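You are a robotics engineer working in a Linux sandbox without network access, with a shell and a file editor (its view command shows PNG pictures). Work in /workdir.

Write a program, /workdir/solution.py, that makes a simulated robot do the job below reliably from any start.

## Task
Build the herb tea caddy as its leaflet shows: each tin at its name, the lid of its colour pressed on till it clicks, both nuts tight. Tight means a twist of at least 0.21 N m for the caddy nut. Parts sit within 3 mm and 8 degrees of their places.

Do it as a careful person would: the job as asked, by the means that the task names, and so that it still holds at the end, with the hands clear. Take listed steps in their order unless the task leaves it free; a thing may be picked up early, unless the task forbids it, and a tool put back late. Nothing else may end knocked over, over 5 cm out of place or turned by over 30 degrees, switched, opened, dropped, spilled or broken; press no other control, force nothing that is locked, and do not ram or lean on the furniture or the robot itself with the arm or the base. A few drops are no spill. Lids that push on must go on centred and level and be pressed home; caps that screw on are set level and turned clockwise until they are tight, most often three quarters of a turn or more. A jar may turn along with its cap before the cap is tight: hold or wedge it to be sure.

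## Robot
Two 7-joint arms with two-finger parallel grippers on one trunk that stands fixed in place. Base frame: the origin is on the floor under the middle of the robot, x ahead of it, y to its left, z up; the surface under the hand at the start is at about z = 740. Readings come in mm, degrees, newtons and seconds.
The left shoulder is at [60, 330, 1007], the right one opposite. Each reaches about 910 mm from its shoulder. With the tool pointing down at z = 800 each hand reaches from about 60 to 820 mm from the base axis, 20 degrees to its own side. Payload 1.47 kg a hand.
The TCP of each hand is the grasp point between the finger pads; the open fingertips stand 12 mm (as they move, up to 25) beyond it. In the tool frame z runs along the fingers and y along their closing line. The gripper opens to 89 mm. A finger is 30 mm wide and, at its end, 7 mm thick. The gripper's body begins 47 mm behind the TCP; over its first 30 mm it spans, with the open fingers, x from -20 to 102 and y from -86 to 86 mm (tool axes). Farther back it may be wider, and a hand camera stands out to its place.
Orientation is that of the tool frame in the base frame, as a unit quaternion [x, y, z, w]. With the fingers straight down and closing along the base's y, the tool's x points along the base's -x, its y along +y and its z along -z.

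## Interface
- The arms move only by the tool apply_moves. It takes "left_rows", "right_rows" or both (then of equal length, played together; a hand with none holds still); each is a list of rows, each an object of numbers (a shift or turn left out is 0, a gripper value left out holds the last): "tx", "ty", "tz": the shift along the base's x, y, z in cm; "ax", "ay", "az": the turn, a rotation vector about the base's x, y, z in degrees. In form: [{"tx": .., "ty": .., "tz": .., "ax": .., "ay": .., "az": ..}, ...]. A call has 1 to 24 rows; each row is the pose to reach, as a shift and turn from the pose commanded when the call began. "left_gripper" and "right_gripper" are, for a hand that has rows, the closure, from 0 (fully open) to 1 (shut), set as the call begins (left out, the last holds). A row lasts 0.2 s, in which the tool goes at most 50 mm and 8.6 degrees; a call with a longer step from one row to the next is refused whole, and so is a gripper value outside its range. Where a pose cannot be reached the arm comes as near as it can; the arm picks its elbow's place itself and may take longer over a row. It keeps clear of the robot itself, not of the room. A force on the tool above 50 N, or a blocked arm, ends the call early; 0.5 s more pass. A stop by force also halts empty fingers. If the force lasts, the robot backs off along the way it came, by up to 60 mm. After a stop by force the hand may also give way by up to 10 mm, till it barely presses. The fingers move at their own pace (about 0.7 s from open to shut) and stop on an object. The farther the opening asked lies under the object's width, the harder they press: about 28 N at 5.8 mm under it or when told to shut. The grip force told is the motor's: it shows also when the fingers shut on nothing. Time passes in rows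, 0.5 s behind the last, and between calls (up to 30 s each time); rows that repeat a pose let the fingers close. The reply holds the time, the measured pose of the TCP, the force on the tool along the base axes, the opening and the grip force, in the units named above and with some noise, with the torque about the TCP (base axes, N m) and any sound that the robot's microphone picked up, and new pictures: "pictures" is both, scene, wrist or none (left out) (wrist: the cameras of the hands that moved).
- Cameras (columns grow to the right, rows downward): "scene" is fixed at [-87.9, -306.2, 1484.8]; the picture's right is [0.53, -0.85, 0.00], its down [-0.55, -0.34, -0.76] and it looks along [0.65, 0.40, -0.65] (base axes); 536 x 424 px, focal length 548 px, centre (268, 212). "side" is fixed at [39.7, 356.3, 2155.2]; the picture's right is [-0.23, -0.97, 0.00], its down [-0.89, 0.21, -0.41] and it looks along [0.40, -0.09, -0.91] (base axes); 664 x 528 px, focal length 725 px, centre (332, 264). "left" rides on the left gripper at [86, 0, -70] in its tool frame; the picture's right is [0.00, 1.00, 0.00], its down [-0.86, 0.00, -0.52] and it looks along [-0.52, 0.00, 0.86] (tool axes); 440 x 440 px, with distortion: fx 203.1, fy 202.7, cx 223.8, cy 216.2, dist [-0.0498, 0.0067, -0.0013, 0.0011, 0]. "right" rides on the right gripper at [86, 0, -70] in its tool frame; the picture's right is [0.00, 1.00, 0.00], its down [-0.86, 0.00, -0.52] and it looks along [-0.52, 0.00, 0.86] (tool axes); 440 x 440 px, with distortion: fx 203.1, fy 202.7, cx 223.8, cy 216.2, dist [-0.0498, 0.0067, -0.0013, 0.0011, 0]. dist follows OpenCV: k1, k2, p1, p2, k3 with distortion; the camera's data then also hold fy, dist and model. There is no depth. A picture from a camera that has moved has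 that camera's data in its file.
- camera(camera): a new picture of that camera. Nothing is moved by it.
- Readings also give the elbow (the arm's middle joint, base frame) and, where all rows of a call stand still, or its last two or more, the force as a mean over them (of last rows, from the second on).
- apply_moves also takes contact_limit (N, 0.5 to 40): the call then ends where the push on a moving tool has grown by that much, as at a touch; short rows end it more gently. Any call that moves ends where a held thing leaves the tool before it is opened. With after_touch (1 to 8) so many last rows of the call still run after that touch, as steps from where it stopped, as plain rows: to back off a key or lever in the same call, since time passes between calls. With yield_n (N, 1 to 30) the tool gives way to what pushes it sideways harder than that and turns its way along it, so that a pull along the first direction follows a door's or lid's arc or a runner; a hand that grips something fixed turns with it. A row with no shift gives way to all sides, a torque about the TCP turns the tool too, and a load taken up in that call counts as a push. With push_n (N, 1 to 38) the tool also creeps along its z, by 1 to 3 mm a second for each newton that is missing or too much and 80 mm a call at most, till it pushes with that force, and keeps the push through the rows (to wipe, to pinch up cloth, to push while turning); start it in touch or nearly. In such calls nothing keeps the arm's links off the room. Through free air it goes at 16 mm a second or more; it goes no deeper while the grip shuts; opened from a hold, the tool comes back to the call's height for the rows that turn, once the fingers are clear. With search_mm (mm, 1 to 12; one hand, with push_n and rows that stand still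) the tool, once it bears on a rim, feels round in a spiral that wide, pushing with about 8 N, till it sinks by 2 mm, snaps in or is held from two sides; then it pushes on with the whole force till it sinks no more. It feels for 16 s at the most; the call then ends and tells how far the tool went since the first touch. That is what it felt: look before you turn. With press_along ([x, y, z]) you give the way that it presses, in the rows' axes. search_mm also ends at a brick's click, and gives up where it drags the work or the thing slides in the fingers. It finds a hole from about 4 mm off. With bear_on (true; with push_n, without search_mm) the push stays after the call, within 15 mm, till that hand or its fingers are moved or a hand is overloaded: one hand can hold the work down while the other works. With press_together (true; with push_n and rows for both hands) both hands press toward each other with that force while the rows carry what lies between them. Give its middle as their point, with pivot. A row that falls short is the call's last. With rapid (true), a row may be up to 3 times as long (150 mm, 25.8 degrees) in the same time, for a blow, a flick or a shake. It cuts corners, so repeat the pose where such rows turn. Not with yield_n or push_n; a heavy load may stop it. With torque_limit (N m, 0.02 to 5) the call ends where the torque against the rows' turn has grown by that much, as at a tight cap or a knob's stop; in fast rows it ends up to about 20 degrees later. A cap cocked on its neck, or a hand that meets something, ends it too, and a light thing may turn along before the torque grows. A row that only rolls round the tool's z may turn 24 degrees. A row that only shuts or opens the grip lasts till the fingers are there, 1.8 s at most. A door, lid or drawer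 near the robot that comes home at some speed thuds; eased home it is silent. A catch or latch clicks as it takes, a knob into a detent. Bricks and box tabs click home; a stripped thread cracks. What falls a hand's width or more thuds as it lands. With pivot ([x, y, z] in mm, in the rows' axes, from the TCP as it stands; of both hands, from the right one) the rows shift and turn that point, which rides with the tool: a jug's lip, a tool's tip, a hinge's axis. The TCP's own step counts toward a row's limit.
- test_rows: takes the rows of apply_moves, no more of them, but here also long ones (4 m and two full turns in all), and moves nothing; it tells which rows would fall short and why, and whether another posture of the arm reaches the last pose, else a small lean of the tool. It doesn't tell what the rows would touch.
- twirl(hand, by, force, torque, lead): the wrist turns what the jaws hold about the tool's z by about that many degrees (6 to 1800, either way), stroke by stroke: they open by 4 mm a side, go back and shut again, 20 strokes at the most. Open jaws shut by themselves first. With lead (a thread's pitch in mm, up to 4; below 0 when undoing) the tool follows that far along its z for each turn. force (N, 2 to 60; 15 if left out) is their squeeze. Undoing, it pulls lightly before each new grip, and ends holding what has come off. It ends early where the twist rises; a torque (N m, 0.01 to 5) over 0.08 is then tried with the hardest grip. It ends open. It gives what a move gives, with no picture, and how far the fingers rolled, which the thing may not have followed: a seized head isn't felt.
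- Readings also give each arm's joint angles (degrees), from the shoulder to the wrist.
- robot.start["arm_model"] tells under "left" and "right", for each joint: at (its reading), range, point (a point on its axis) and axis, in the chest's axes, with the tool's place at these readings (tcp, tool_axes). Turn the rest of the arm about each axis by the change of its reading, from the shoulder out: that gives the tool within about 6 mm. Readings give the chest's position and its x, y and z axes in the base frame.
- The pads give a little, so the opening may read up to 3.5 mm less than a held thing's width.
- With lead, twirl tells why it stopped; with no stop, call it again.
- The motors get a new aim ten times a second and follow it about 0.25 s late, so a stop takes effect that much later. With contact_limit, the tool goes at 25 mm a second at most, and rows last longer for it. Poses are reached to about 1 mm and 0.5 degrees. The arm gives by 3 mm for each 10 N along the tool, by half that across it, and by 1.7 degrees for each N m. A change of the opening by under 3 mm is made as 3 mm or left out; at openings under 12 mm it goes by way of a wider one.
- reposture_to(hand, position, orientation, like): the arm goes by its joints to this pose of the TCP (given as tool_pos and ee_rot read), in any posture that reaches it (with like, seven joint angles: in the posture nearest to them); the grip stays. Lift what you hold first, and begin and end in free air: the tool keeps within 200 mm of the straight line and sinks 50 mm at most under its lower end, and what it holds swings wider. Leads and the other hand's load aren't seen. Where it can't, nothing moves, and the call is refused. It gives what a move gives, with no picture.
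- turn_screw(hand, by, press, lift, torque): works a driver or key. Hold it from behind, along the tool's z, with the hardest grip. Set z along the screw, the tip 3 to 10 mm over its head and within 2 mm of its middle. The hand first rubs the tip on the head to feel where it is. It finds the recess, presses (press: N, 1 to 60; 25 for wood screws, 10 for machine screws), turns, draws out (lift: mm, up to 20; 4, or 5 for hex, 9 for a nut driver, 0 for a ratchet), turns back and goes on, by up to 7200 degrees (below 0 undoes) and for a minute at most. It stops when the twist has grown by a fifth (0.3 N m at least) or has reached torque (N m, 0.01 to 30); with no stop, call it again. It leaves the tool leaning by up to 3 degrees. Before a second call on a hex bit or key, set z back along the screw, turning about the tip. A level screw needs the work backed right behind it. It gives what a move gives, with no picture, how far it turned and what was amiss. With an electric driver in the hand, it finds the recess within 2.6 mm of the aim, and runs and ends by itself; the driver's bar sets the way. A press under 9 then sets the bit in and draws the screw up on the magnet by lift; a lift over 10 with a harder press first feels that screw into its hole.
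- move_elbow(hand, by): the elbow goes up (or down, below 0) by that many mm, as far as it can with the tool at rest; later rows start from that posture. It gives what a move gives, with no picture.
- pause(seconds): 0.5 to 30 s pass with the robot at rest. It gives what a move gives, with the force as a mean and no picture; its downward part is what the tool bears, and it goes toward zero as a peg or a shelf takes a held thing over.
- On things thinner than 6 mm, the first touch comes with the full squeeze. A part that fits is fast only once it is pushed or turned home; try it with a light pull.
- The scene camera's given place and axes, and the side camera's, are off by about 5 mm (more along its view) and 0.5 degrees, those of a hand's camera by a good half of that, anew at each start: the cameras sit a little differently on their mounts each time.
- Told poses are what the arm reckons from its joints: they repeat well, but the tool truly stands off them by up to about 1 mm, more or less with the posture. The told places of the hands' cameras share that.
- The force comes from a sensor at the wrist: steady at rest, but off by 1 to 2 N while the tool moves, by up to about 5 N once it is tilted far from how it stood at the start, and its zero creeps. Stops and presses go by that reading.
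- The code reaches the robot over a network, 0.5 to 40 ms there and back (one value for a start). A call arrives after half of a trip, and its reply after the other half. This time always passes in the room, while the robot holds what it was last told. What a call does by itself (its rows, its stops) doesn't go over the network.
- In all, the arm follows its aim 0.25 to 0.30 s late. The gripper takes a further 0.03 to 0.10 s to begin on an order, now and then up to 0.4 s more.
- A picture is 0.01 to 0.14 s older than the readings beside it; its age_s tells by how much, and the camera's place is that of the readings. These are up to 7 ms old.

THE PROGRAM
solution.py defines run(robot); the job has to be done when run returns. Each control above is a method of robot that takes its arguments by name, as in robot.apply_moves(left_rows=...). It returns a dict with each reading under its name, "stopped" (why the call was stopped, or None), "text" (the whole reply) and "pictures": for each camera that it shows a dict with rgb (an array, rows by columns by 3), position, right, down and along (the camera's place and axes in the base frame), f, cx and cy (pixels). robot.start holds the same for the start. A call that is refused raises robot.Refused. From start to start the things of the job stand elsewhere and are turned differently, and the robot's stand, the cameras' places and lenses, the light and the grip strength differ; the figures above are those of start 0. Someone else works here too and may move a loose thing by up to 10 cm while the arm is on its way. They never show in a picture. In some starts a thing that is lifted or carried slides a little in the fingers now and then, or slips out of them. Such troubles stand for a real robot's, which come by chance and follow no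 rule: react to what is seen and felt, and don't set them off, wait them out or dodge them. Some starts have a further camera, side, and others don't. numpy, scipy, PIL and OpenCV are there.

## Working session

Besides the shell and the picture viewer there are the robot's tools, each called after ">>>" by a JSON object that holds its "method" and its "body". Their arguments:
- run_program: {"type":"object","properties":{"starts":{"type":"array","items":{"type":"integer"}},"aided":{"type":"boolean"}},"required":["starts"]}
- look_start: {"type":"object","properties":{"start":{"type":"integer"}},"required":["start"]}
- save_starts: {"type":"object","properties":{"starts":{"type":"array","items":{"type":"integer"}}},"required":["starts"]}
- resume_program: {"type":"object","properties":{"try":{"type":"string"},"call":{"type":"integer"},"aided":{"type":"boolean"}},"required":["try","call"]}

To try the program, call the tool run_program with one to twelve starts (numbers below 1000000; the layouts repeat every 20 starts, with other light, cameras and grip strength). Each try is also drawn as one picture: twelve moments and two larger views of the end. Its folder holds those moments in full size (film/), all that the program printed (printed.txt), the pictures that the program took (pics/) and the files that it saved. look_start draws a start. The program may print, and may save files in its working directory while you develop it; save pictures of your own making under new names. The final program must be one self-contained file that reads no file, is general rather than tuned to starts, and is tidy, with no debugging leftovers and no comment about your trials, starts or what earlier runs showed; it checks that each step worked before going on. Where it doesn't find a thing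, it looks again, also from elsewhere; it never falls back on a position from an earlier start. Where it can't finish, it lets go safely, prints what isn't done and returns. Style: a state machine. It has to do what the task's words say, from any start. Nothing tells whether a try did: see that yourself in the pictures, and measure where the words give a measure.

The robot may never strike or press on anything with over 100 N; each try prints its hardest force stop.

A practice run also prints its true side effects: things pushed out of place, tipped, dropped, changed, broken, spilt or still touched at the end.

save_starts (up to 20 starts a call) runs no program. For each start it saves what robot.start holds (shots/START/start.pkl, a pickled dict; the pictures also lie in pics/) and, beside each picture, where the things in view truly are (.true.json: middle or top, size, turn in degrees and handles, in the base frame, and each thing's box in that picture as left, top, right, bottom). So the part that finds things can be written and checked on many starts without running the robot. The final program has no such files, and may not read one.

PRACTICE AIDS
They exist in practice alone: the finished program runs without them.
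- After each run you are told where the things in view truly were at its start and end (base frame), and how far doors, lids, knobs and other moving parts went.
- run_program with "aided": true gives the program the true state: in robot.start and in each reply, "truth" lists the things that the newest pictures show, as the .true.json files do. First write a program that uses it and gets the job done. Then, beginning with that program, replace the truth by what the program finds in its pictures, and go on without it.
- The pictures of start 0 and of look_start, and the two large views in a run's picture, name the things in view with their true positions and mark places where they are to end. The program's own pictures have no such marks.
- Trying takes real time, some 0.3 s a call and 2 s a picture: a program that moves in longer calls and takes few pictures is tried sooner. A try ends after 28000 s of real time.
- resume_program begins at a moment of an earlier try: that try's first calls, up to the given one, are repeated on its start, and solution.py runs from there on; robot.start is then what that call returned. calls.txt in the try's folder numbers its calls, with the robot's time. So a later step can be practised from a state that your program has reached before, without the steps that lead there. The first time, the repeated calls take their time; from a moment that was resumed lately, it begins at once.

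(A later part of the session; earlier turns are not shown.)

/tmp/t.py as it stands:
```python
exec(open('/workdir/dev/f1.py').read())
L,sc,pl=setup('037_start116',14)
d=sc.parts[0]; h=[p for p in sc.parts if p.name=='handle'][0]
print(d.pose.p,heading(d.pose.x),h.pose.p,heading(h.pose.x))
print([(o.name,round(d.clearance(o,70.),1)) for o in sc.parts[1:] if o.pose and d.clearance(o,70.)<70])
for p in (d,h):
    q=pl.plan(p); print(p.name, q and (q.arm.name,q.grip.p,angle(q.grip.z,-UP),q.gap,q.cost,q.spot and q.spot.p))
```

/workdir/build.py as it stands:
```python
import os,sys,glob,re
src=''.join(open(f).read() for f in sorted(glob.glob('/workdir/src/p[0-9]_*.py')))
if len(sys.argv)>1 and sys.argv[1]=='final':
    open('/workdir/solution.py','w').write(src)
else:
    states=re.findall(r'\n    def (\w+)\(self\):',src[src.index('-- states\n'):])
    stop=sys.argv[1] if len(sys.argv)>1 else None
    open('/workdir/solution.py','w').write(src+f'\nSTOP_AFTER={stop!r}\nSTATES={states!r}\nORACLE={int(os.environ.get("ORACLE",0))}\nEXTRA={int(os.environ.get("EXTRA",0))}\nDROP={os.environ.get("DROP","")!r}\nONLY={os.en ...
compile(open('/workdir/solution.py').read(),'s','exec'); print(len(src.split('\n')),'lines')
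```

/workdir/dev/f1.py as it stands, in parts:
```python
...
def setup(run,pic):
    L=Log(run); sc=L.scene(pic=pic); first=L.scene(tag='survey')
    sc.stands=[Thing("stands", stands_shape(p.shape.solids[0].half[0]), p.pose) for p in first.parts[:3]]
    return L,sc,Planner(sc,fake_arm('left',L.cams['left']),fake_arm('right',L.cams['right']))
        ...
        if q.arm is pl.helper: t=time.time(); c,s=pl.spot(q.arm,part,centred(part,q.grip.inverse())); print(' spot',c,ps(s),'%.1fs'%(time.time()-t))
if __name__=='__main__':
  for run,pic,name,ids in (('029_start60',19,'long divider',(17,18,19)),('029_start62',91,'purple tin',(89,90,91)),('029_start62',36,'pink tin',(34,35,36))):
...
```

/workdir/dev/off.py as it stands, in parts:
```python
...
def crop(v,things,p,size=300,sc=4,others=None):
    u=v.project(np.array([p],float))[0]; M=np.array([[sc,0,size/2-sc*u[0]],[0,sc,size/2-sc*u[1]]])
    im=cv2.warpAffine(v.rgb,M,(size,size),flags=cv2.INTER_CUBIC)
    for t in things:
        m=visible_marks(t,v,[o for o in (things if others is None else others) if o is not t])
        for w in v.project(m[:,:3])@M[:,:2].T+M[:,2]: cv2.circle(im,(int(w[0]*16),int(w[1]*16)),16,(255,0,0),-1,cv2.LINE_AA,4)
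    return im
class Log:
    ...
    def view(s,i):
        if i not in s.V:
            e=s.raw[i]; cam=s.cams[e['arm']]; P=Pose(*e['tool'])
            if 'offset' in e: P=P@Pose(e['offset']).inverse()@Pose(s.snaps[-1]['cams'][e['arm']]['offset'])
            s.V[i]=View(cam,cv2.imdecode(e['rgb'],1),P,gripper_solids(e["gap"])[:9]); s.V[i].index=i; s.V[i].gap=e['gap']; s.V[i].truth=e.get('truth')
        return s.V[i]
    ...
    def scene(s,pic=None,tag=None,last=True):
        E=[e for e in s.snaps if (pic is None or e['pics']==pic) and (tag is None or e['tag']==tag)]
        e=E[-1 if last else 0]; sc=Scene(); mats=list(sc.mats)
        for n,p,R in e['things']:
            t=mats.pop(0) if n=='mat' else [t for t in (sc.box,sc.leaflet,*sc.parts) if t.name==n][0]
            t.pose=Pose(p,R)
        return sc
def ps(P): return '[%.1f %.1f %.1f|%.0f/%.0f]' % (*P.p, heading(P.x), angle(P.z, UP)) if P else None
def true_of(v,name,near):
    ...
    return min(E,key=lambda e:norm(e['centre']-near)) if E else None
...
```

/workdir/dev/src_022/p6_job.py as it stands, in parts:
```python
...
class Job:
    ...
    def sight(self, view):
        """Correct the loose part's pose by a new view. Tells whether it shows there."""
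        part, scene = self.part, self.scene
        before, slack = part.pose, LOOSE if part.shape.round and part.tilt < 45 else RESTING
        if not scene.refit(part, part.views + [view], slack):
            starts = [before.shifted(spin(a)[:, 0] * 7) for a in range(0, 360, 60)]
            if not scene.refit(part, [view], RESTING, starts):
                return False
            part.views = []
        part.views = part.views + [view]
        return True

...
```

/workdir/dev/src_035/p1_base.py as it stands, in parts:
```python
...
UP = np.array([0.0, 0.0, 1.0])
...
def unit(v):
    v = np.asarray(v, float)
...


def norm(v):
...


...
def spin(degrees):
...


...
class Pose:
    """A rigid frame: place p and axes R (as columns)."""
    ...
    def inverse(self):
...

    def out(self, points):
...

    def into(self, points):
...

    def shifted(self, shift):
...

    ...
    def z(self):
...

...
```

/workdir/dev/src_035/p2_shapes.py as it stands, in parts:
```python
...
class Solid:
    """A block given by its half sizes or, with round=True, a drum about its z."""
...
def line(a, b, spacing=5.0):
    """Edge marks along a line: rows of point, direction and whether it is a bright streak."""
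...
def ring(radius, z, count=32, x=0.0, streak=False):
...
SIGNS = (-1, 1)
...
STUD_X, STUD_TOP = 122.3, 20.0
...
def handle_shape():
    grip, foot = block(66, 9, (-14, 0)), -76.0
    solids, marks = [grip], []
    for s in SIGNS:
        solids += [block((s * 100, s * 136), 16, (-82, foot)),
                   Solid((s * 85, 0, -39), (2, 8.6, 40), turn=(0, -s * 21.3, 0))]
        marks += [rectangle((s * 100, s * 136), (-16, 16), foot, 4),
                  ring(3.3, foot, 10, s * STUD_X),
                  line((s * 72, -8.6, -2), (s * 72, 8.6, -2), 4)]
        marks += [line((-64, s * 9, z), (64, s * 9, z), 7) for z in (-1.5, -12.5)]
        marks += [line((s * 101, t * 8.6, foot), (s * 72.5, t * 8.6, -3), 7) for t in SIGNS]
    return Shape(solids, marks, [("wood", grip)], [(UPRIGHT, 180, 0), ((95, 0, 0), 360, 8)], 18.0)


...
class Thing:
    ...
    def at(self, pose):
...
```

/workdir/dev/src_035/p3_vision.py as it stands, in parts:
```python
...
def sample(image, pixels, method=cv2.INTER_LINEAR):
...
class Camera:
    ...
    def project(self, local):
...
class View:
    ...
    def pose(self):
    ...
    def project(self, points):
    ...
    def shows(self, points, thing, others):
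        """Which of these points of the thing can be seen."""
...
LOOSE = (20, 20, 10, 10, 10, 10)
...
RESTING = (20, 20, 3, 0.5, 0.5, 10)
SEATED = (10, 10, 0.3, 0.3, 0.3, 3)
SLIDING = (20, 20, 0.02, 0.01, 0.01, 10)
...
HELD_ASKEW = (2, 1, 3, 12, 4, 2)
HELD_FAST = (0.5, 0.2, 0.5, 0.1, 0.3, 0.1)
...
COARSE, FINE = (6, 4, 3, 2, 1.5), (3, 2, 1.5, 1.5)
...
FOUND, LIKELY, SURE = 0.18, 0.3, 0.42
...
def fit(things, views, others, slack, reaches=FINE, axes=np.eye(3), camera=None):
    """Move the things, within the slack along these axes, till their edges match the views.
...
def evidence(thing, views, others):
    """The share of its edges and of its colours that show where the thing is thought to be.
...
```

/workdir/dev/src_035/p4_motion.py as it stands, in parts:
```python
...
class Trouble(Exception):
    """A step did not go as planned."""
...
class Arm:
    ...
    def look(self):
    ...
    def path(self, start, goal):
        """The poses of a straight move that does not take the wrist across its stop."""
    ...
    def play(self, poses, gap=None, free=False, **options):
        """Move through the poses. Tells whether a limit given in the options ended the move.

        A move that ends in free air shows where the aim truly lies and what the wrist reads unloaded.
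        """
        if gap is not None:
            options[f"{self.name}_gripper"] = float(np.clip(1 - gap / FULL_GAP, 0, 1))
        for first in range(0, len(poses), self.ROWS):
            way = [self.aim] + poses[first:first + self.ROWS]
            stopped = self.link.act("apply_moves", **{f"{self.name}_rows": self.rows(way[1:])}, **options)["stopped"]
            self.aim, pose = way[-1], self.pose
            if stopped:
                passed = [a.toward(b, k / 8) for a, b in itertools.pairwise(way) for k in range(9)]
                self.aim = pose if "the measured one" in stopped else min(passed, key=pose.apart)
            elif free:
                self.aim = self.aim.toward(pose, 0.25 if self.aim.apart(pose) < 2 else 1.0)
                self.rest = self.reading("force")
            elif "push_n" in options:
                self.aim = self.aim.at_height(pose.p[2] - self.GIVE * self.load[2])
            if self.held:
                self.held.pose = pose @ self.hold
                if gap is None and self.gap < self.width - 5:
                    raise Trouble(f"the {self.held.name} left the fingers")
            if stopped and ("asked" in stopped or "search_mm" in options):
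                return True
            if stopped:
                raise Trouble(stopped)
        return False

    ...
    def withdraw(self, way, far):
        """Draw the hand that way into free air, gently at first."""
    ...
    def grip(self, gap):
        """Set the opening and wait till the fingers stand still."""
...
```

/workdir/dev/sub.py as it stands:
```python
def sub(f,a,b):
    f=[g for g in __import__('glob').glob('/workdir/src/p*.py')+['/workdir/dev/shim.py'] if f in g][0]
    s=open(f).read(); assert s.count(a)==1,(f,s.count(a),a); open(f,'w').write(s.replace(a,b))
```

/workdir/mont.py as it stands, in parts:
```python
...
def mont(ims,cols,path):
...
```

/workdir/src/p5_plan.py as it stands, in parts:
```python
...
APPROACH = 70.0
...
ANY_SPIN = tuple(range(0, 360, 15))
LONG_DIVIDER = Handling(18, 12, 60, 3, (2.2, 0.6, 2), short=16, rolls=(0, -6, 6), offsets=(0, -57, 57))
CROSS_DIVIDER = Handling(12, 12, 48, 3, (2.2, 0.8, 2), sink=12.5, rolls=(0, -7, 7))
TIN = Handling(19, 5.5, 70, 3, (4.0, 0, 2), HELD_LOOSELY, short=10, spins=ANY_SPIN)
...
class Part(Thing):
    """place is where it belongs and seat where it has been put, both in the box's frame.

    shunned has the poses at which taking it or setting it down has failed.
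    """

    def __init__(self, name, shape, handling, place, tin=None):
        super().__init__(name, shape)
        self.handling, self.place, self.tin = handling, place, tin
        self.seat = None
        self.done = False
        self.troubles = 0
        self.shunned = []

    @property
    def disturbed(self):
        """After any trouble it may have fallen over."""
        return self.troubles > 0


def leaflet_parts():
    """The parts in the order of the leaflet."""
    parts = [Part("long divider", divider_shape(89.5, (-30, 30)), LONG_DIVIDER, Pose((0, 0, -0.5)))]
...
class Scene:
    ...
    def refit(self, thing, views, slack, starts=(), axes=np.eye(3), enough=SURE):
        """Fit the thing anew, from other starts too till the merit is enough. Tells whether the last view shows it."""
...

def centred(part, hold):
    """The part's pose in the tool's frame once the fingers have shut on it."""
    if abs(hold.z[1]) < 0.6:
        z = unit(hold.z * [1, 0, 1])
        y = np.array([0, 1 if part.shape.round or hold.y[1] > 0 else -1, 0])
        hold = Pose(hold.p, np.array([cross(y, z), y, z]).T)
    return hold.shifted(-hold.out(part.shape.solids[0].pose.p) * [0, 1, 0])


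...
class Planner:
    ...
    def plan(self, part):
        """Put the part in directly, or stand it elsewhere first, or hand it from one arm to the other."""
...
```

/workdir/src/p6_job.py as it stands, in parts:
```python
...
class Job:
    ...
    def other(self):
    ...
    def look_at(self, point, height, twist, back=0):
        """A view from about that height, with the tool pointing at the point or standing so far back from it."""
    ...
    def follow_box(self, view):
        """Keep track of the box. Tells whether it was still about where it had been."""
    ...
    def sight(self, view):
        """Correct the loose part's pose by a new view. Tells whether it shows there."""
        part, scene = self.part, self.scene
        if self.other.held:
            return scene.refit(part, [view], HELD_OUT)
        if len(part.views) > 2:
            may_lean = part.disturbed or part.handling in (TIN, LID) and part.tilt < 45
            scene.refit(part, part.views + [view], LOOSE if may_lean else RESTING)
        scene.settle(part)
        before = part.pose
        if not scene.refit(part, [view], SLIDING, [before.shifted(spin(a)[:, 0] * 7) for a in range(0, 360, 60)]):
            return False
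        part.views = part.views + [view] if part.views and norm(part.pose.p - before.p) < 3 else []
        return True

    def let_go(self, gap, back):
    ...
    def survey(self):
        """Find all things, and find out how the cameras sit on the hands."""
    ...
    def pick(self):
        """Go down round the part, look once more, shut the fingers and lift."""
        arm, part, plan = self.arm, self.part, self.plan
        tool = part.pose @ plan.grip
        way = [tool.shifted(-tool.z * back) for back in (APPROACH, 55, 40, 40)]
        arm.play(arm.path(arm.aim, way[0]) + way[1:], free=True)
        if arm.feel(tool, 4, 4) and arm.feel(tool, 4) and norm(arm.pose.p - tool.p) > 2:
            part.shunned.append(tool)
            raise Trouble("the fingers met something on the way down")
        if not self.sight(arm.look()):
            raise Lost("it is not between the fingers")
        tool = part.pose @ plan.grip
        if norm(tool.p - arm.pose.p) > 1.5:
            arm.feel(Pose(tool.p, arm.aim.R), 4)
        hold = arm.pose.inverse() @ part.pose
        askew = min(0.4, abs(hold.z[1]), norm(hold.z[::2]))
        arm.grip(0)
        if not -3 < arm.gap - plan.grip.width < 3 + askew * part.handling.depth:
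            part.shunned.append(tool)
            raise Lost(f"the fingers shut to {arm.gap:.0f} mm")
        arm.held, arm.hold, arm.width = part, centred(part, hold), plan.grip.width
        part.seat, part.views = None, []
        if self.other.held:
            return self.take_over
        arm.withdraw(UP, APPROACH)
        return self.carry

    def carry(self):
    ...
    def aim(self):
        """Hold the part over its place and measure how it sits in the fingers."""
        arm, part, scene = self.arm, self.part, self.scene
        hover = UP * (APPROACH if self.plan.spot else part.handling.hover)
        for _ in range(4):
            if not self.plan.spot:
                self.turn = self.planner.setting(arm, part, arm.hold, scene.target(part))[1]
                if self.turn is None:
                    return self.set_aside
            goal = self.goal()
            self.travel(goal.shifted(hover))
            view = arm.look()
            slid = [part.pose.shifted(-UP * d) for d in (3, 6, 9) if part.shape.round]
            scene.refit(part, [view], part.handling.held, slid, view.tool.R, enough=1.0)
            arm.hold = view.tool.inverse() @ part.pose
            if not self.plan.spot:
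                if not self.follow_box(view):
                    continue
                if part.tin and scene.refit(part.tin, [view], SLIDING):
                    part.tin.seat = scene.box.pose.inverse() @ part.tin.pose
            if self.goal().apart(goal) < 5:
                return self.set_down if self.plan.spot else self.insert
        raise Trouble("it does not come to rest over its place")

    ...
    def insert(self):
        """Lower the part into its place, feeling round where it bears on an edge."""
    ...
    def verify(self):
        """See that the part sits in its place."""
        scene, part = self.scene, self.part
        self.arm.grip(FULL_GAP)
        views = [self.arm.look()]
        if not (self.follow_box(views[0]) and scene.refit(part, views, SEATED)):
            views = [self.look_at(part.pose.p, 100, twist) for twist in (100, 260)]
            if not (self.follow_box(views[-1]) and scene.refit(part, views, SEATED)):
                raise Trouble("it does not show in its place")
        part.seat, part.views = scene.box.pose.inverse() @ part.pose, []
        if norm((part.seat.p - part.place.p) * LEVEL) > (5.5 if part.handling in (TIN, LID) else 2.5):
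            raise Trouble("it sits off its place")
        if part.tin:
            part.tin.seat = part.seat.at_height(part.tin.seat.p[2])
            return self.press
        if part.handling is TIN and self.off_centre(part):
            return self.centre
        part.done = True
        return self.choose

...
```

```bash
cd /workdir && export OMP_NUM_THREADS=1 && cat > /tmp/e.py <<'E'
import sys; sys.path.insert(0,'dev')
from sub import sub
sub('p5','rolls=(0, -6, 6)','rolls=(0, -5, 5)')
sub('p5','sink=12.5, rolls=(0, -7, 7))','sink=12.5, rolls=(0, -5, 5))')
# askew holds
sub('p5','''def centred(part, hold):
    """The part's pose in the tool's frame once the fingers have shut on it."""
    if abs(hold.z[1]) < 0.6:
''','''def centred(part, hold, square=True):
    """The part's pose in the tool's frame once the fingers have shut on it, square or corner to corner."""
    if square and abs(hold.z[1]) < 0.6:
''')
sub('p6','''        arm.held, arm.hold, arm.width = part, centred(part, hold), plan.grip.width
        part.seat, part.views = None, []
        if self.other.held:
            return self.take_over
        arm.withdraw(UP, APPROACH)
        return self.carry
''','''        arm.held, arm.width = part, plan.grip.width
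        arm.hold = centred(part, hold, arm.square)
        part.seat, part.views = None, []
        return self.take_over if self.other.held else self.lift

    def lift(self):
        """Raise the part a little, and go on only if nothing comes up with it."""
        arm, part, start = self.arm, self.part, self.arm.aim
        arm.play([start.shifted(UP * 5)] * 2)
        if arm.load[2] < -5:
            arm.play([start] * 2)
            self.let_go(self.plan.gap, APPROACH)
            part.shunned.append(start)
            raise Trouble("it does not come free")
        arm.withdraw(UP, APPROACH - 5)
        return self.carry
''')
sub('p4','''    @property
    def load(self):
''','''    @property
    def square(self):
        """Whether the held part lies flat between the fingers."""
        return self.held.shape.round or self.gap < self.width + 2

    @property
    def load(self):
''')
sub('p4','''                self.held.pose = pose @ self.hold
                if gap''','''                self.held.pose = pose @ self.hold
                if gap''')
sub('p6','''        for _ in range(4):
            if not self.plan.spot:
                self.turn''','''        for _ in range(4):
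            if not part.shape.round:
                arm.hold = centred(part, arm.hold, arm.square)
            if not self.plan.spot:
                self.turn''')
E
python /tmp/e.py; python build.py;  python /tmp/t.py; grep -h "plan .*divider.*pitch1[01]\|plan .*divider.*pitch7" runs/03[3-7]*/printed.txt -l; grep -l "plan .*divider.*pitch1[01]\|plan .*divider.*pitch7" runs/0[23]*/printed.txt
```

```text
2095 lines
long divider [507.3 521.8 753.3|-88/103] [525.1 522.4 757.4] 0.82 0.82 4.5s {'name': 'long divider', 'centre': [525.0, 522.0, 761.0], 'size': [179.0, 8.0, 37.0], 'yaw': -88.0, 'tilt': 115, 'foot_top_z': [748.0, 773.0]}
 settled [525.1 522.4 757.5]
plan left [525.8 500.4 775.3|92/180] grip [22.1 17.2 -22.2|180/77] w 36.5 gap 56.5 cost 58 spot None 0.1s
 give [582.1  28.1 919.6] z [ 0.  -7.8 -6.2] x [-10.   0.   0.] tw 30 0.2s
plan right [548.0 -5.3 924.2|-0/128] grip [-12.0 0.0 6.8|-0/180] w 8.0 gap 28.0 cost 16 spot None 0.0s
 take z [ 0.   7.8 -6.2] x [10. -0. -0.] tw 146
 spot 1.3825590339894627 [553.4 87.7 776.5|0/0] 0.0s
purple tin [407.6 -59.4 757.0|-157/89] [435.7 -48.9 756.5] 0.80 0.60 2.7s {'name': 'guayusa tin', 'centre': [437.0, -48.0, 763.0], 'size': [46.0, 46.0, 60.0], 'yaw': -69.0, 'tilt': 90, 'foot_top_z': [732.0, 794.0]}
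 settled [435.7 -48.9 763.5]
plan left [424.5 -53.1 774.9|-159/139] grip [-11.3 0.0 -17.8|-0/132] w 45.8 gap 65.8 cost 43 spot [547.4 237.7 800.0|165/0] 1.6s
pink tin [462.4 -4.9 793.2|-0/1] [463.   -4.9 763.2] 0.78 0.94 1.1s {'name': 'horchata tin', 'centre': [464.0, -5.0, 770.0], 'size': [46.0, 46.0, 60.0], 'yaw': -79.0, 'tilt': 0, 'foot_top_z': [740.0, 800.0]}
 settled [463.   -4.9 770.4]
plan left [462.7 -4.9 787.6|-45/179] grip [0.0 0.0 -12.8|-45/180] w 45.8 gap 65.8 cost 0 spot [547.4 237.7 800.0|165/0] 1.3s
[591.2 512.2 785. ] 91.30323818705746 [628.6 564.4 826.6] 92.432266843137
[('handle', np.float64(20.1)), ('first nut', np.float64(55.9)), ('second nut', np.float64(55.5))]
long divider ('left', array([0. , 1.6, 6.7]), 5.0, 15.0, 33.58228474323366, None)
handle ('left', array([0., 0., 7.]), 0.0, 38.0, 0.8477736040500605, array([489.5, 219.8, 822. ]))
runs/033_start87/printed.txt
runs/036_start107/printed.txt
runs/037_start116/printed.txt
runs/030_start60/printed.txt
runs/031_start60/printed.txt
runs/032_start40/printed.txt
runs/032_start45/printed.txt
runs/033_start87/printed.txt
runs/036_start107/printed.txt
runs/037_start116/printed.txt
```

```bash
cd /workdir && export OMP_NUM_THREADS=1 && cat > /tmp/e.py <<'E'
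import sys; sys.path.insert(0,'dev')
from sub import sub
sub('p5','''    def refit(self, thing, views, slack, starts=(), axes=np.eye(3), enough=SURE):
        """Fit the thing anew, from other starts too till the merit is enough. Tells whether the last view shows it."""
        others, best = self.others(thing), (0.0, None)
        for start in (thing.pose, *starts):
            trial = thing.at(start)
            fit([trial], views, others, slack, COARSE, axes)
            edges, colours = evidence(trial, views[-1:], others)
            best = max(best, (edges * (0.45 + 0.55 * colours), trial.pose), key=first_item)
            if best[0] > enough:
                break
        if best[0] > FOUND:
            thing.pose = best[1]
        return best[0] > FOUND
''','''    def refit(self, thing, views, slack, starts=(), axes=np.eye(3), enough=SURE, least=FOUND):
        """Fit the thing anew, from other starts too till the merit is enough. Tells whether the last view shows it.

        A fit that strays far counts only if it is clearly better than the pose that was known.
        """
        others, best = self.others(thing), (0.0, thing.pose)

        def rated(pose):
            edges, colours = evidence(thing.at(pose), views[-1:], others)
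            return edges * (0.45 + 0.55 * colours), pose

        for start in (thing.pose, *starts):
            trial = thing.at(start)
            fit([trial], views, others, slack, COARSE, axes)
            best = max(best, rated(trial.pose), key=first_item)
            if best[0] > enough:
                break
        if norm(best[1].p - thing.pose.p) > 3 and rated(thing.pose)[0] > 0.9 * best[0]:
            best = rated(thing.pose)
        if best[0] > least:
            thing.pose = best[1]
        return best[0] > least
''')
sub('shim','def refit(self, thing, views, slack, starts=(), axes=np.eye(3), enough=SURE):','def refit(self, thing, views, slack, starts=(), axes=np.eye(3), enough=SURE, least=FOUND):')
sub('shim','starts, axes, enough)\n','starts, axes, enough, least)\n')
E
python /tmp/e.py; python build.py; sed -i "s/^if __name__=='__main__':/if 0:/" dev/f1.py; cat dev/off.py | head -60; cat > /tmp/t.py <<'E'
exec(open('/workdir/dev/f1.py').read())
L,sc,pl=setup('037_start130',127)
h=[p for p in sc.parts if p.name=='handle'][0]
v=L.view(128); print(ps(h.pose), true_of(v,'handle',h.middle))
before=h.pose
print(sc.refit(h,[v],SLIDING,[before.shifted(spin(a)[:, 0] * 7) for a in range(0, 360, 60)]), ps(h.pose), evidence(h,[v],sc.others(h)))
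h.pose=before
tool=Pose([767.5,637.4,833.5], v.tool.R)
hold=centred(h,Pose([767.5,638,832.8],v.tool.R).inverse()@h.pose,False)
w=L.view(129); T=true_of(w,'handle',w.tool.p); print(T)
for slack in (HELD_FAST,HELD_ASKEW,(0.5,0.5,0.5,3,0.3,0.1)):
    h.pose=w.tool@hold; sc.refit(h,[w],slack,(),w.tool.R,enough=1.0); print(ps(h.pose), h.middle-T['centre'], evidence(h,[w],sc.others(h)))
E
python /tmp/t.py
```

```text
2104 lines
import pickle,sys,time,glob,numpy as np
sys.path.insert(0,'/workdir')
from mont import mont
for f in sorted(glob.glob('/workdir/src/p[1-5]_*.py')): exec(compile(open(f).read(),f,'exec'))
np.set_printoptions(suppress=True,precision=1,linewidth=170)
TRUTH=pickle.load(open('/workdir/truth.pkl','rb'))
NAMES={'herb caddy box':'box','long divider':'long divider','cross divider':'cross divider','chamomile tin':'yellow tin','mint tin':'green tin','horchata tin':'pink tin','aniseed tin':'blue tin','guayusa tin':'purple tin','verbena tin':'orange tin','caddy handle':'handle'}
def myname(n): return NAMES.get(n,n.replace('tin lid','lid'))
def loadviews(run):
    S=pickle.load(open(f'/workdir/runs/{run}/shots.pkl','rb')); cams={}; V=[]
    for p in S:
        if 'tool' not in p: continue
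        T=Pose(*p['tool'])
        if p['cam'] not in cams: cams[p['cam']]=Camera(p,T); cams[p['cam']].take_balance([q['rgb'] for q in S if q['cam']==p['cam']]); cams[p['cam']].name=p['cam']
        v=View(cams[p['cam']],p,p['gap']); v.tag=p['tag']; V.append(v)
    return V,cams
def overlay(v,things,sc=2,others=None,fingers=False):
    im=cv2.resize(v.rgb,None,fx=sc,fy=sc,interpolation=cv2.INTER_CUBIC)
    for t in things:
        m=visible_marks(t,v,[o for o in (things if others is None else others) if o is not t])
        for u in (v.project(m[:,:3])+.5)*sc-.5: cv2.circle(im,(int(u[0]*16),int(u[1]*16)),14,(255,0,0),-1,cv2.LINE_AA,4)
    if fingers:
        c=cv2.resize(v.open_pixels([]),None,fx=sc,fy=sc); im[(c>.3)&(c<.7)]=(0,255,255)
    return im
def shape_of(n):
    k=n.split()
    if k[-1]=='lid': return lid_shape(k[0])
    if k[-1]=='tin': return tin_shape(k[0])
    return dict(box=box_shape,leaflet=leaflet_shape,handle=handle_shape,nut=nut_shape,long=lambda:divider_shape(89.5,(-30,30)),cross=lambda:divider_shape(59.5,()),mat=lambda:mat_shape(160,139))[k[0]]()
def found(s): return [Thing(n,shape_of(n),Pose(p,R)) for n,p,R in pickle.load(open(f'/workdir/dev/found{s}.pkl','rb'))]
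def survey(s): return loadviews(glob.glob(f'/workdir/runs/01[67]_start{s}')[0].split('/')[-1])
def crop(v,things,p,size=300,sc=4,others=None):
    u=v.project(np.array([p],float))[0]; M=np.array([[sc,0,size/2-sc*u[0]],[0,sc,size/2-sc*u[1]]])
    im=cv2.warpAffine(v.rgb,M,(size,size),flags=cv2.INTER_CUBIC)
    for t in things:
        m=visible_marks(t,v,[o for o in (things if others is None else others) if o is not t])
        for w in v.project(m[:,:3])@M[:,:2].T+M[:,2]: cv2.circle(im,(int(w[0]*16),int(w[1]*16)),16,(255,0,0),-1,cv2.LINE_AA,4)
    return im
class Log:
    def __init__(s,run):
        run=glob.glob(f'/workdir/runs/{run}*')[0]; s.run=run; s.start=int(run.split('start')[-1])
        s.L=pickle.load(open(run+'/log.pkl','rb')); s.snaps=[e for e in s.L if e['kind']=='snap']; s.refits=[e for e in s.L if e['kind']=='refit']
        s.cams={}
        st=pickle.load(open('/workdir/shots/0/start.pkl','rb'))
        for n,c in s.snaps[-1]['cams'].items():
            cam=Camera(dict(st['pictures'][n],f=c['focal'][0],fy=c['focal'][1],cx=c['centre'][0],cy=c['centre'][1],dist=c['dist']),Pose())
            cam.mount,cam.balance,cam.name=Pose(*c['mount']),c['balance'],n; s.cams[n]=cam
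        s.raw={e['index']:e for e in s.L if e['kind']=='view'}; s.V={}
    def view(s,i):
        if i not in s.V:
            e=s.raw[i]; cam=s.cams[e['arm']]; P=Pose(*e['tool'])
            if 'offset' in e: P=P@Pose(e['offset']).inverse()@Pose(s.snaps[-1]['cams'][e['arm']]['offset'])
            s.V[i]=View(cam,cv2.imdecode(e['rgb'],1),P,gripper_solids(e["gap"])[:9]); s.V[i].index=i; s.V[i].gap=e['gap']; s.V[i].truth=e.get('truth')
        return s.V[i]
    def survey(s):
        n=[e for e in s.snaps if e['tag']=='survey'][0]['pics']
        return [s.view(i) for i in sorted(s.raw) if i<=n]
    def scene(s,pic=None,tag=None,last=True):
        E=[e for e in s.snaps if (pic is None or e['pics']==pic) and (tag is None or e['tag']==tag)]
        e=E[-1 if last else 0]; sc=Scene(); mats=list(sc.mats)
[769.6 647.4 827.2|114/2] {'name': 'caddy handle', 'centre': [770.0, 646.0, 786.0], 'size': [272.0, 32.0, 82.0], 'yaw': 114.0, 'tilt': 2, 'foot_top_z': [740.0, 832.0]}
True [773.8 639.5 827.2|114/2] (np.float64(0.4409106995860767), np.float32(0.6416298))
{'name': 'caddy handle', 'centre': [642.0, 240.0, 881.0], 'size': [272.0, 32.0, 82.0], 'yaw': -27.0, 'tilt': 20, 'foot_top_z': [837.0, 925.0]}
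[635.7 226.1 919.9|-26/21] [ 0.5 -0.9  0.6] (np.float64(0.47295672347272666), np.float32(0.60914713))
[633.6 227.3 919.7|-27/19] [-1.2 -1.   0. ] (np.float64(0.7393379719768087), np.float32(0.6621174))
[635.7 226.2 920.0|-26/20] [-0.  -1.6  0.3] (np.float64(0.546669870788022), np.float32(0.6196362))
```

```bash
cd /workdir && export OMP_NUM_THREADS=1 && cat > /tmp/t.py <<'E'
exec(open('/workdir/dev/f1.py').read())
ims=[]
for run,pic in (('037_start130',128),('037_start130',214),('037_start119',None),('036_start105',None)):
    L=Log(run)
    if pic is None: pic=[i for i,e in L.raw.items() if tuple(e['state'])==('pick','handle')][0]
    sc=L.scene(pic=pic-1); h=[p for p in sc.parts if p.name=='handle'][0]; v=L.view(pic)
    fit([h],[L.view(pic-1),v],sc.others(h),LOOSE,FINE)
    s=np.sign(h.pose.into(v.tool.p-v.tool.x*50)[0])
    c=h.pose.out([s*72,0,-5])
    ims+=[crop(v,[h],c,400,4),crop(v,[],c,400,4)]
    print(evidence(h,[v],sc.others(h)))
mont(ims,4,'/tmp/a.png')
E
python /tmp/t.py
```

```text
(np.float64(0.6244053051393851), np.float32(0.562374))
(np.float64(0.6809159536894305), np.float32(0.67876375))
(np.float64(0.7323939135972908), np.float32(0.51425964))
(np.float64(0.77916741930298), np.float32(0.4899593))
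```

View /tmp/a.png

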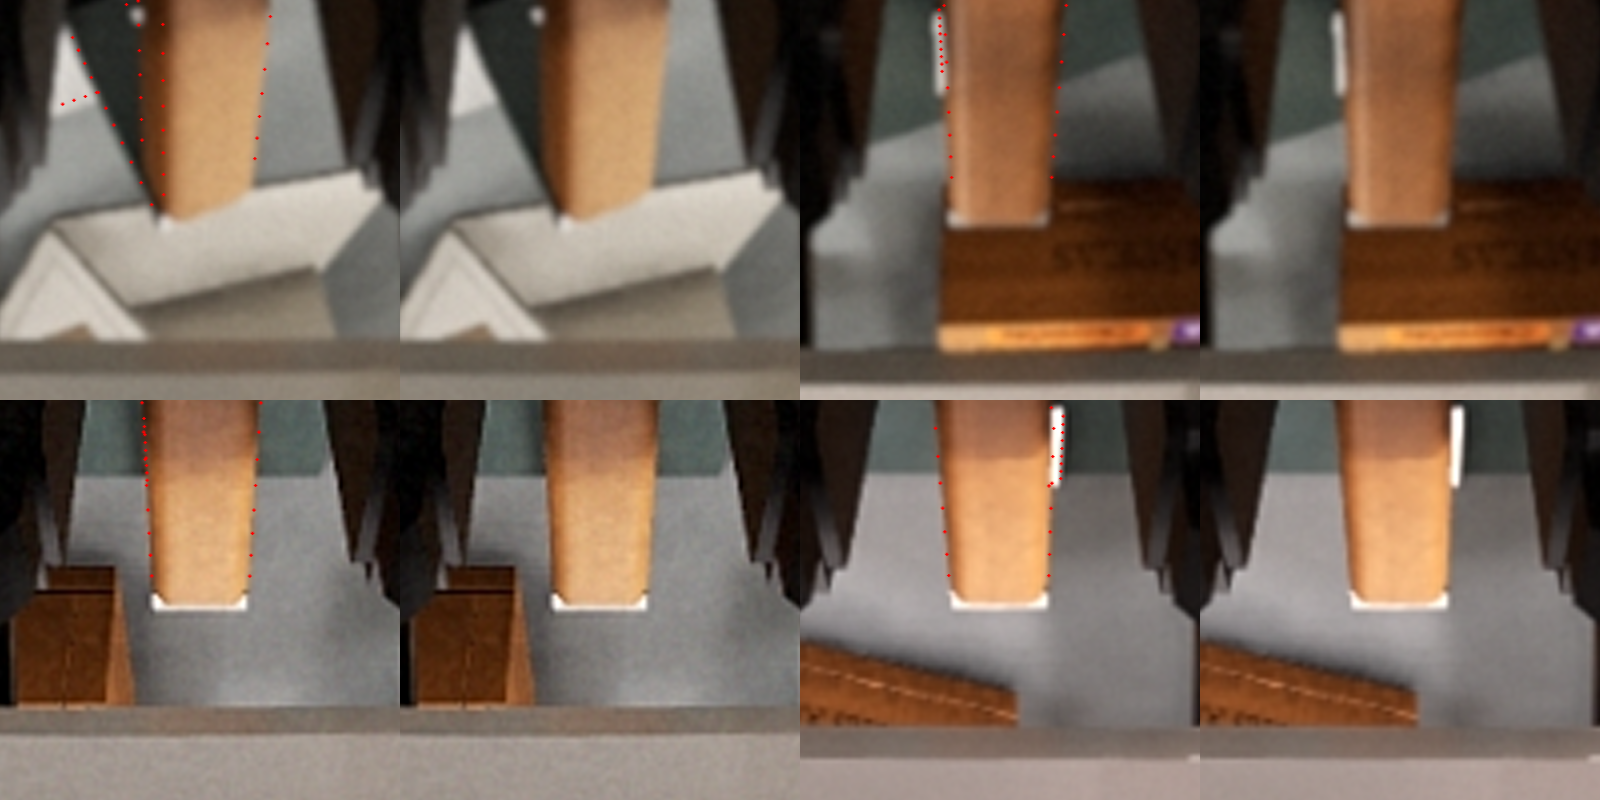

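```bash
cd /workdir && export OMP_NUM_THREADS=1 && sed -i 's/v.tool.p-v.tool.x\*50/v.tool.p+v.tool.x*50/; s/s\*72,0,-5/s*80,0,-20/; s/400,4)/400,2.6)/g' /tmp/t.py && python /tmp/t.py
```

```text
(np.float64(0.6244053051393851), np.float32(0.562374))
(np.float64(0.6809159536894305), np.float32(0.67876375))
(np.float64(0.7323939135972908), np.float32(0.51425964))
(np.float64(0.77916741930298), np.float32(0.4899593))
```

View /tmp/a.png

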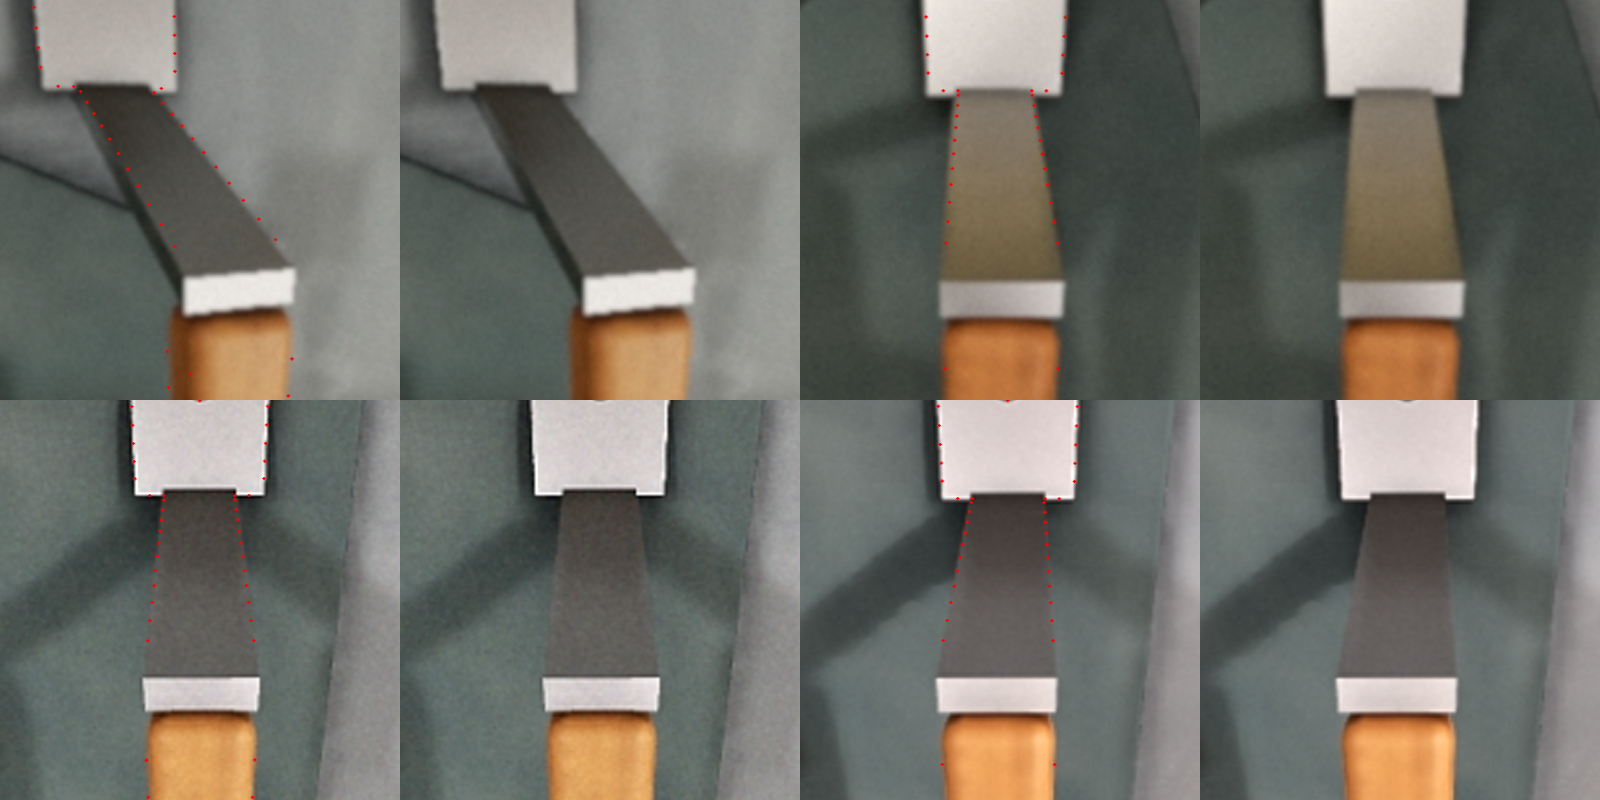

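```bash
cd /workdir && export OMP_NUM_THREADS=1 && cat > /tmp/t.py <<'E'
exec(open('/workdir/dev/f1.py').read())
X=np.arange(60,78,.25); Z=np.arange(-8,4,.25); A=np.zeros((len(Z),len(X))); n=0
for run in ('037_start119','036_start105','037_start114','037_start117','037_start118','036_start112','035_start108','035_start101'):
    L=Log(run)
    pic=[i for i,e in L.raw.items() if tuple(e['state'])==('pick','handle')][0]
    ver=[i for i,e in L.raw.items() if tuple(e['state'])==('verify','handle')][0]
    for p,V in ((pic-1,L.survey()+[L.view(pic-1),L.view(pic)]),(ver,[L.view(i) for i in L.raw if i>=ver][:9])):
        sc=L.scene(pic=p); h=[q for q in sc.parts if q.name=='handle'][0]
        fit([h],V,sc.others(h),RESTING,FINE)
        for v in V:
          for s in SIGNS:
            c=h.pose.out([s*69,0,4]); 
            if norm(c-v.pose.p)>230 or not v.shows(c[None],h,sc.others(h))[0]: continue
            W=v.image.min(2)
            P=np.stack(np.meshgrid(s*X,[0.],Z),-1)[0].transpose(1,0,2)
            g=0
            for y in (-4,0,4):
                u=v.project(h.pose.out(P+[0,y,0])); d=unit(v.project(h.pose.out(P+[s*.3,y,0]))-u)
                g=g+sample(W,u+d*.7)-sample(W,u-d*.7)
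            A+=g/np.abs(g).max(); n+=1
print(n)
for f in (np.argmax,np.argmin):
    i,j=np.unravel_index(f(A),A.shape); print(X[j],Z[i],A[i,j]/n)
cv2.imwrite('/tmp/a.png',cv2.resize(np.uint8(128+127*A/np.abs(A).max()),None,fx=8,fy=8)[::-1])
E
python /tmp/t.py
```

```text
71
66.25 -2.5 0.5764981858091245
71.25 -2.5 -0.3793612111058139
```

```bash
cd /workdir && export OMP_NUM_THREADS=1 && cat > /tmp/e.py <<'E'
import sys; sys.path.insert(0,'dev')
from sub import sub
sub('p2','Solid((s * 85, 0, -39), (2, 8.6, 40), turn','Solid((s * 85.2, 0, -39.6), (2, 8.6, 39), turn')
sub('p2','''                  ring(3.3, foot, 10, s * STUD_X),
                  line((s * 72, -8.6, -2), (s * 72, 8.6, -2), 4)]
''','''                  ring(3.3, foot, 10, s * STUD_X)]
        marks += [line((s * x, -8.6, -2.5), (s * x, 8.6, -2.5), 4) for x in (66.3, 71.3)]
''')
sub('p6','''            scene.refit(part, [view], part.handling.held, slid, view.tool.R, enough=1.0)
''','''            scene.refit(part, [view], part.handling.held if arm.square else HELD_ASKEW, slid, view.tool.R, enough=1.0)
''')
sub('p6','''        views = [self.arm.look()]
        if not (self.follow_box(views[0]) and scene.refit(part, views, SEATED)):
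            views = [self.look_at(part.pose.p, 100, twist) for twist in (100, 260)]
            if not (self.follow_box(views[-1]) and scene.refit(part, views, SEATED)):
''','''        views, least = [self.arm.look()], FOUND if part.handling is TIN else LIKELY
        if not (self.follow_box(views[0]) and scene.refit(part, views, SEATED, least=least)):
            views = [self.look_at(part.pose.p, 100, twist) for twist in (100, 260)]
            if not (self.follow_box(views[-1]) and scene.refit(part, views, SEATED, least=least)):
''')
sub('p6','''        if not scene.refit(part, [view], SLIDING, [before.shifted(spin(a)[:, 0] * 7) for a in range(0, 360, 60)]):
            return False
''','''        starts = [before.shifted(spin(a)[:, 0] * 7) for a in range(0, 360, 60)]
        if not scene.refit(part, [view], SLIDING, starts, least=FOUND if part.shape.round else LIKELY):
            return False
''')
E
python /tmp/e.py; python build.py; cat > /tmp/t.py <<'E'
exec(open('/workdir/dev/f1.py').read())
import os
for run in sorted(os.path.basename(r) for r in glob.glob('runs/03[5-7]*')):
    L=Log(run); out=[]
    for i,e in L.raw.items():
        if e['state'][1]=='handle' and e['state'][0] in ('pick','locate','verify','set_down'):
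            R=[r for r in L.refits if r['name']=='handle' and r['views']==[i]]
            if not R: continue
            sc=L.scene(pic=i); h=[p for p in sc.parts if p.name=='handle'][0]; v=L.view(i); h.pose=before=Pose(*R[-1]['before'])
            ok=sc.refit(h,[v],R[-1]['slack'],[before.shifted(spin(a)[:, 0] * 7) for a in range(0, 360, 60)] if e['state'][0]!='verify' else ())
            T=true_of(v,'handle',h.middle); a,c=evidence(h,[v],sc.others(h))
            out.append('%s %.2f %s'%(e['state'][0][0],a*(.45+.55*c),((h.middle-T['centre'])@h.pose.R)[:2] if T else '-'))
    print(run,' | '.join(out))
E
python /tmp/t.py
```

```text
2105 lines
035_start101 l 0.72 [ 0.5 -2. ] | p 0.62 [ 0.6 -1.6] | v 0.70 [ 1.1 -0.8]
035_start103 l 0.66 [-0.4 -0. ] | p 0.48 [-0.6  0.4] | v 0.69 [-0.3  0.1]
035_start104 l 0.58 [ 0.2 -0.3] | p 0.48 [0.1 0. ] | v 0.66 [ 0.1 -0.7]
035_start106 l 0.60 [0.3 0.3] | p 0.40 [-0.2  1.3] | v 0.65 [-0.1 -1. ]
035_start108 l 0.75 [-0.7  0.3] | p 0.54 [-1.  -0.4] | v 0.68 [-0.4 -0.3]
035_start111 l 0.60 [ 0.  -0.1] | p 0.54 [-0.3  0. ] | v 0.59 [-0.5 -0.1]
036_start100 l 0.65 [-1.   0.2] | p 0.53 [-1.5  0.1] | v 0.65 [-1.3 -0.6]
036_start102 l 0.67 [1.1 0. ] | p 0.50 [1.1 0.1] | v 0.67 [-0.3 -1.3]
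036_start105 l 0.65 [ 0.1 -0.1] | p 0.56 [0.1 0.2] | v 0.64 [0.3 0.6]
036_start107 l 0.60 [-0.1  0.2] | p 0.58 [-0.  -0.2] | v 0.63 [0.6 0. ]
036_start109 l 0.65 [-0.6  0.2] | p 0.61 [-0.7  0.6] | v 0.64 [-0.1 -0.5]
036_start110 l 0.56 [ 0.2 -0.2] | p 0.46 [-0.4 -0.3]
036_start112 l 0.65 [0.5 1.2] | p 0.47 [0.5 1. ] | v 0.60 [-0.8  0.4]
037_start113 l 0.42 [0.5 0.9] | p 0.43 [1.3 1.3] | v 0.67 [ 0.3 -1. ]
037_start114 l 0.64 [0.6 0.2] | p 0.48 [1.1 0. ] | v 0.67 [-0.1  0.4]
037_start115 l 0.66 [0.2 1.1] | p 0.53 [-0.   0.9] | l 0.67 [-1.   0.2] | p 0.46 [-0.8  0.4] | v 0.64 [ 0.7 -0.8]
037_start116 
037_start117 l 0.61 [-0.4 -0.6] | p 0.53 [-0.9 -0.4] | v 0.62 [-0.2 -0.4]
037_start118 l 0.66 [ 0.3 -0.4] | p 0.60 [ 0.3 -0.9] | v 0.64 [ 0.2 -0.4]
037_start119 l 0.68 [-0.8 -1.3] | p 0.50 [-0.6 -1.2] | v 0.64 [0.7 0.5]
037_start130 l 0.54 [-0.9 -0.4] | p 0.40 [-3.3 -0.6] | v 0.12 [-10.3  27.7] | l 0.21 [-12.5  24.5] | l 0.23 [-12.8  16. ] | l 0.21 [-12.3  12.9] | p 0.11 [-12.3  12.9] | l 0.05 [ 138.3 -155.5] | l 0.02 [ 52.7 494. ] | l 0.48 [7.3 2.6] | p 0.43 [-2.1  2.5] | l 0.60 [-1.1 -1.1] | l 0.55 [ 1.6 -1.7] | l 0.57 [-0.8 -0.5] | p 0.49 [ 1.4 -1.5] | s 0.73 [ 0.2 -1.4] | l 0.73 [-3.1  0.8] | p 0.45 [-3.4  0.1] | v 0.63 [-1.   0.6]
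```

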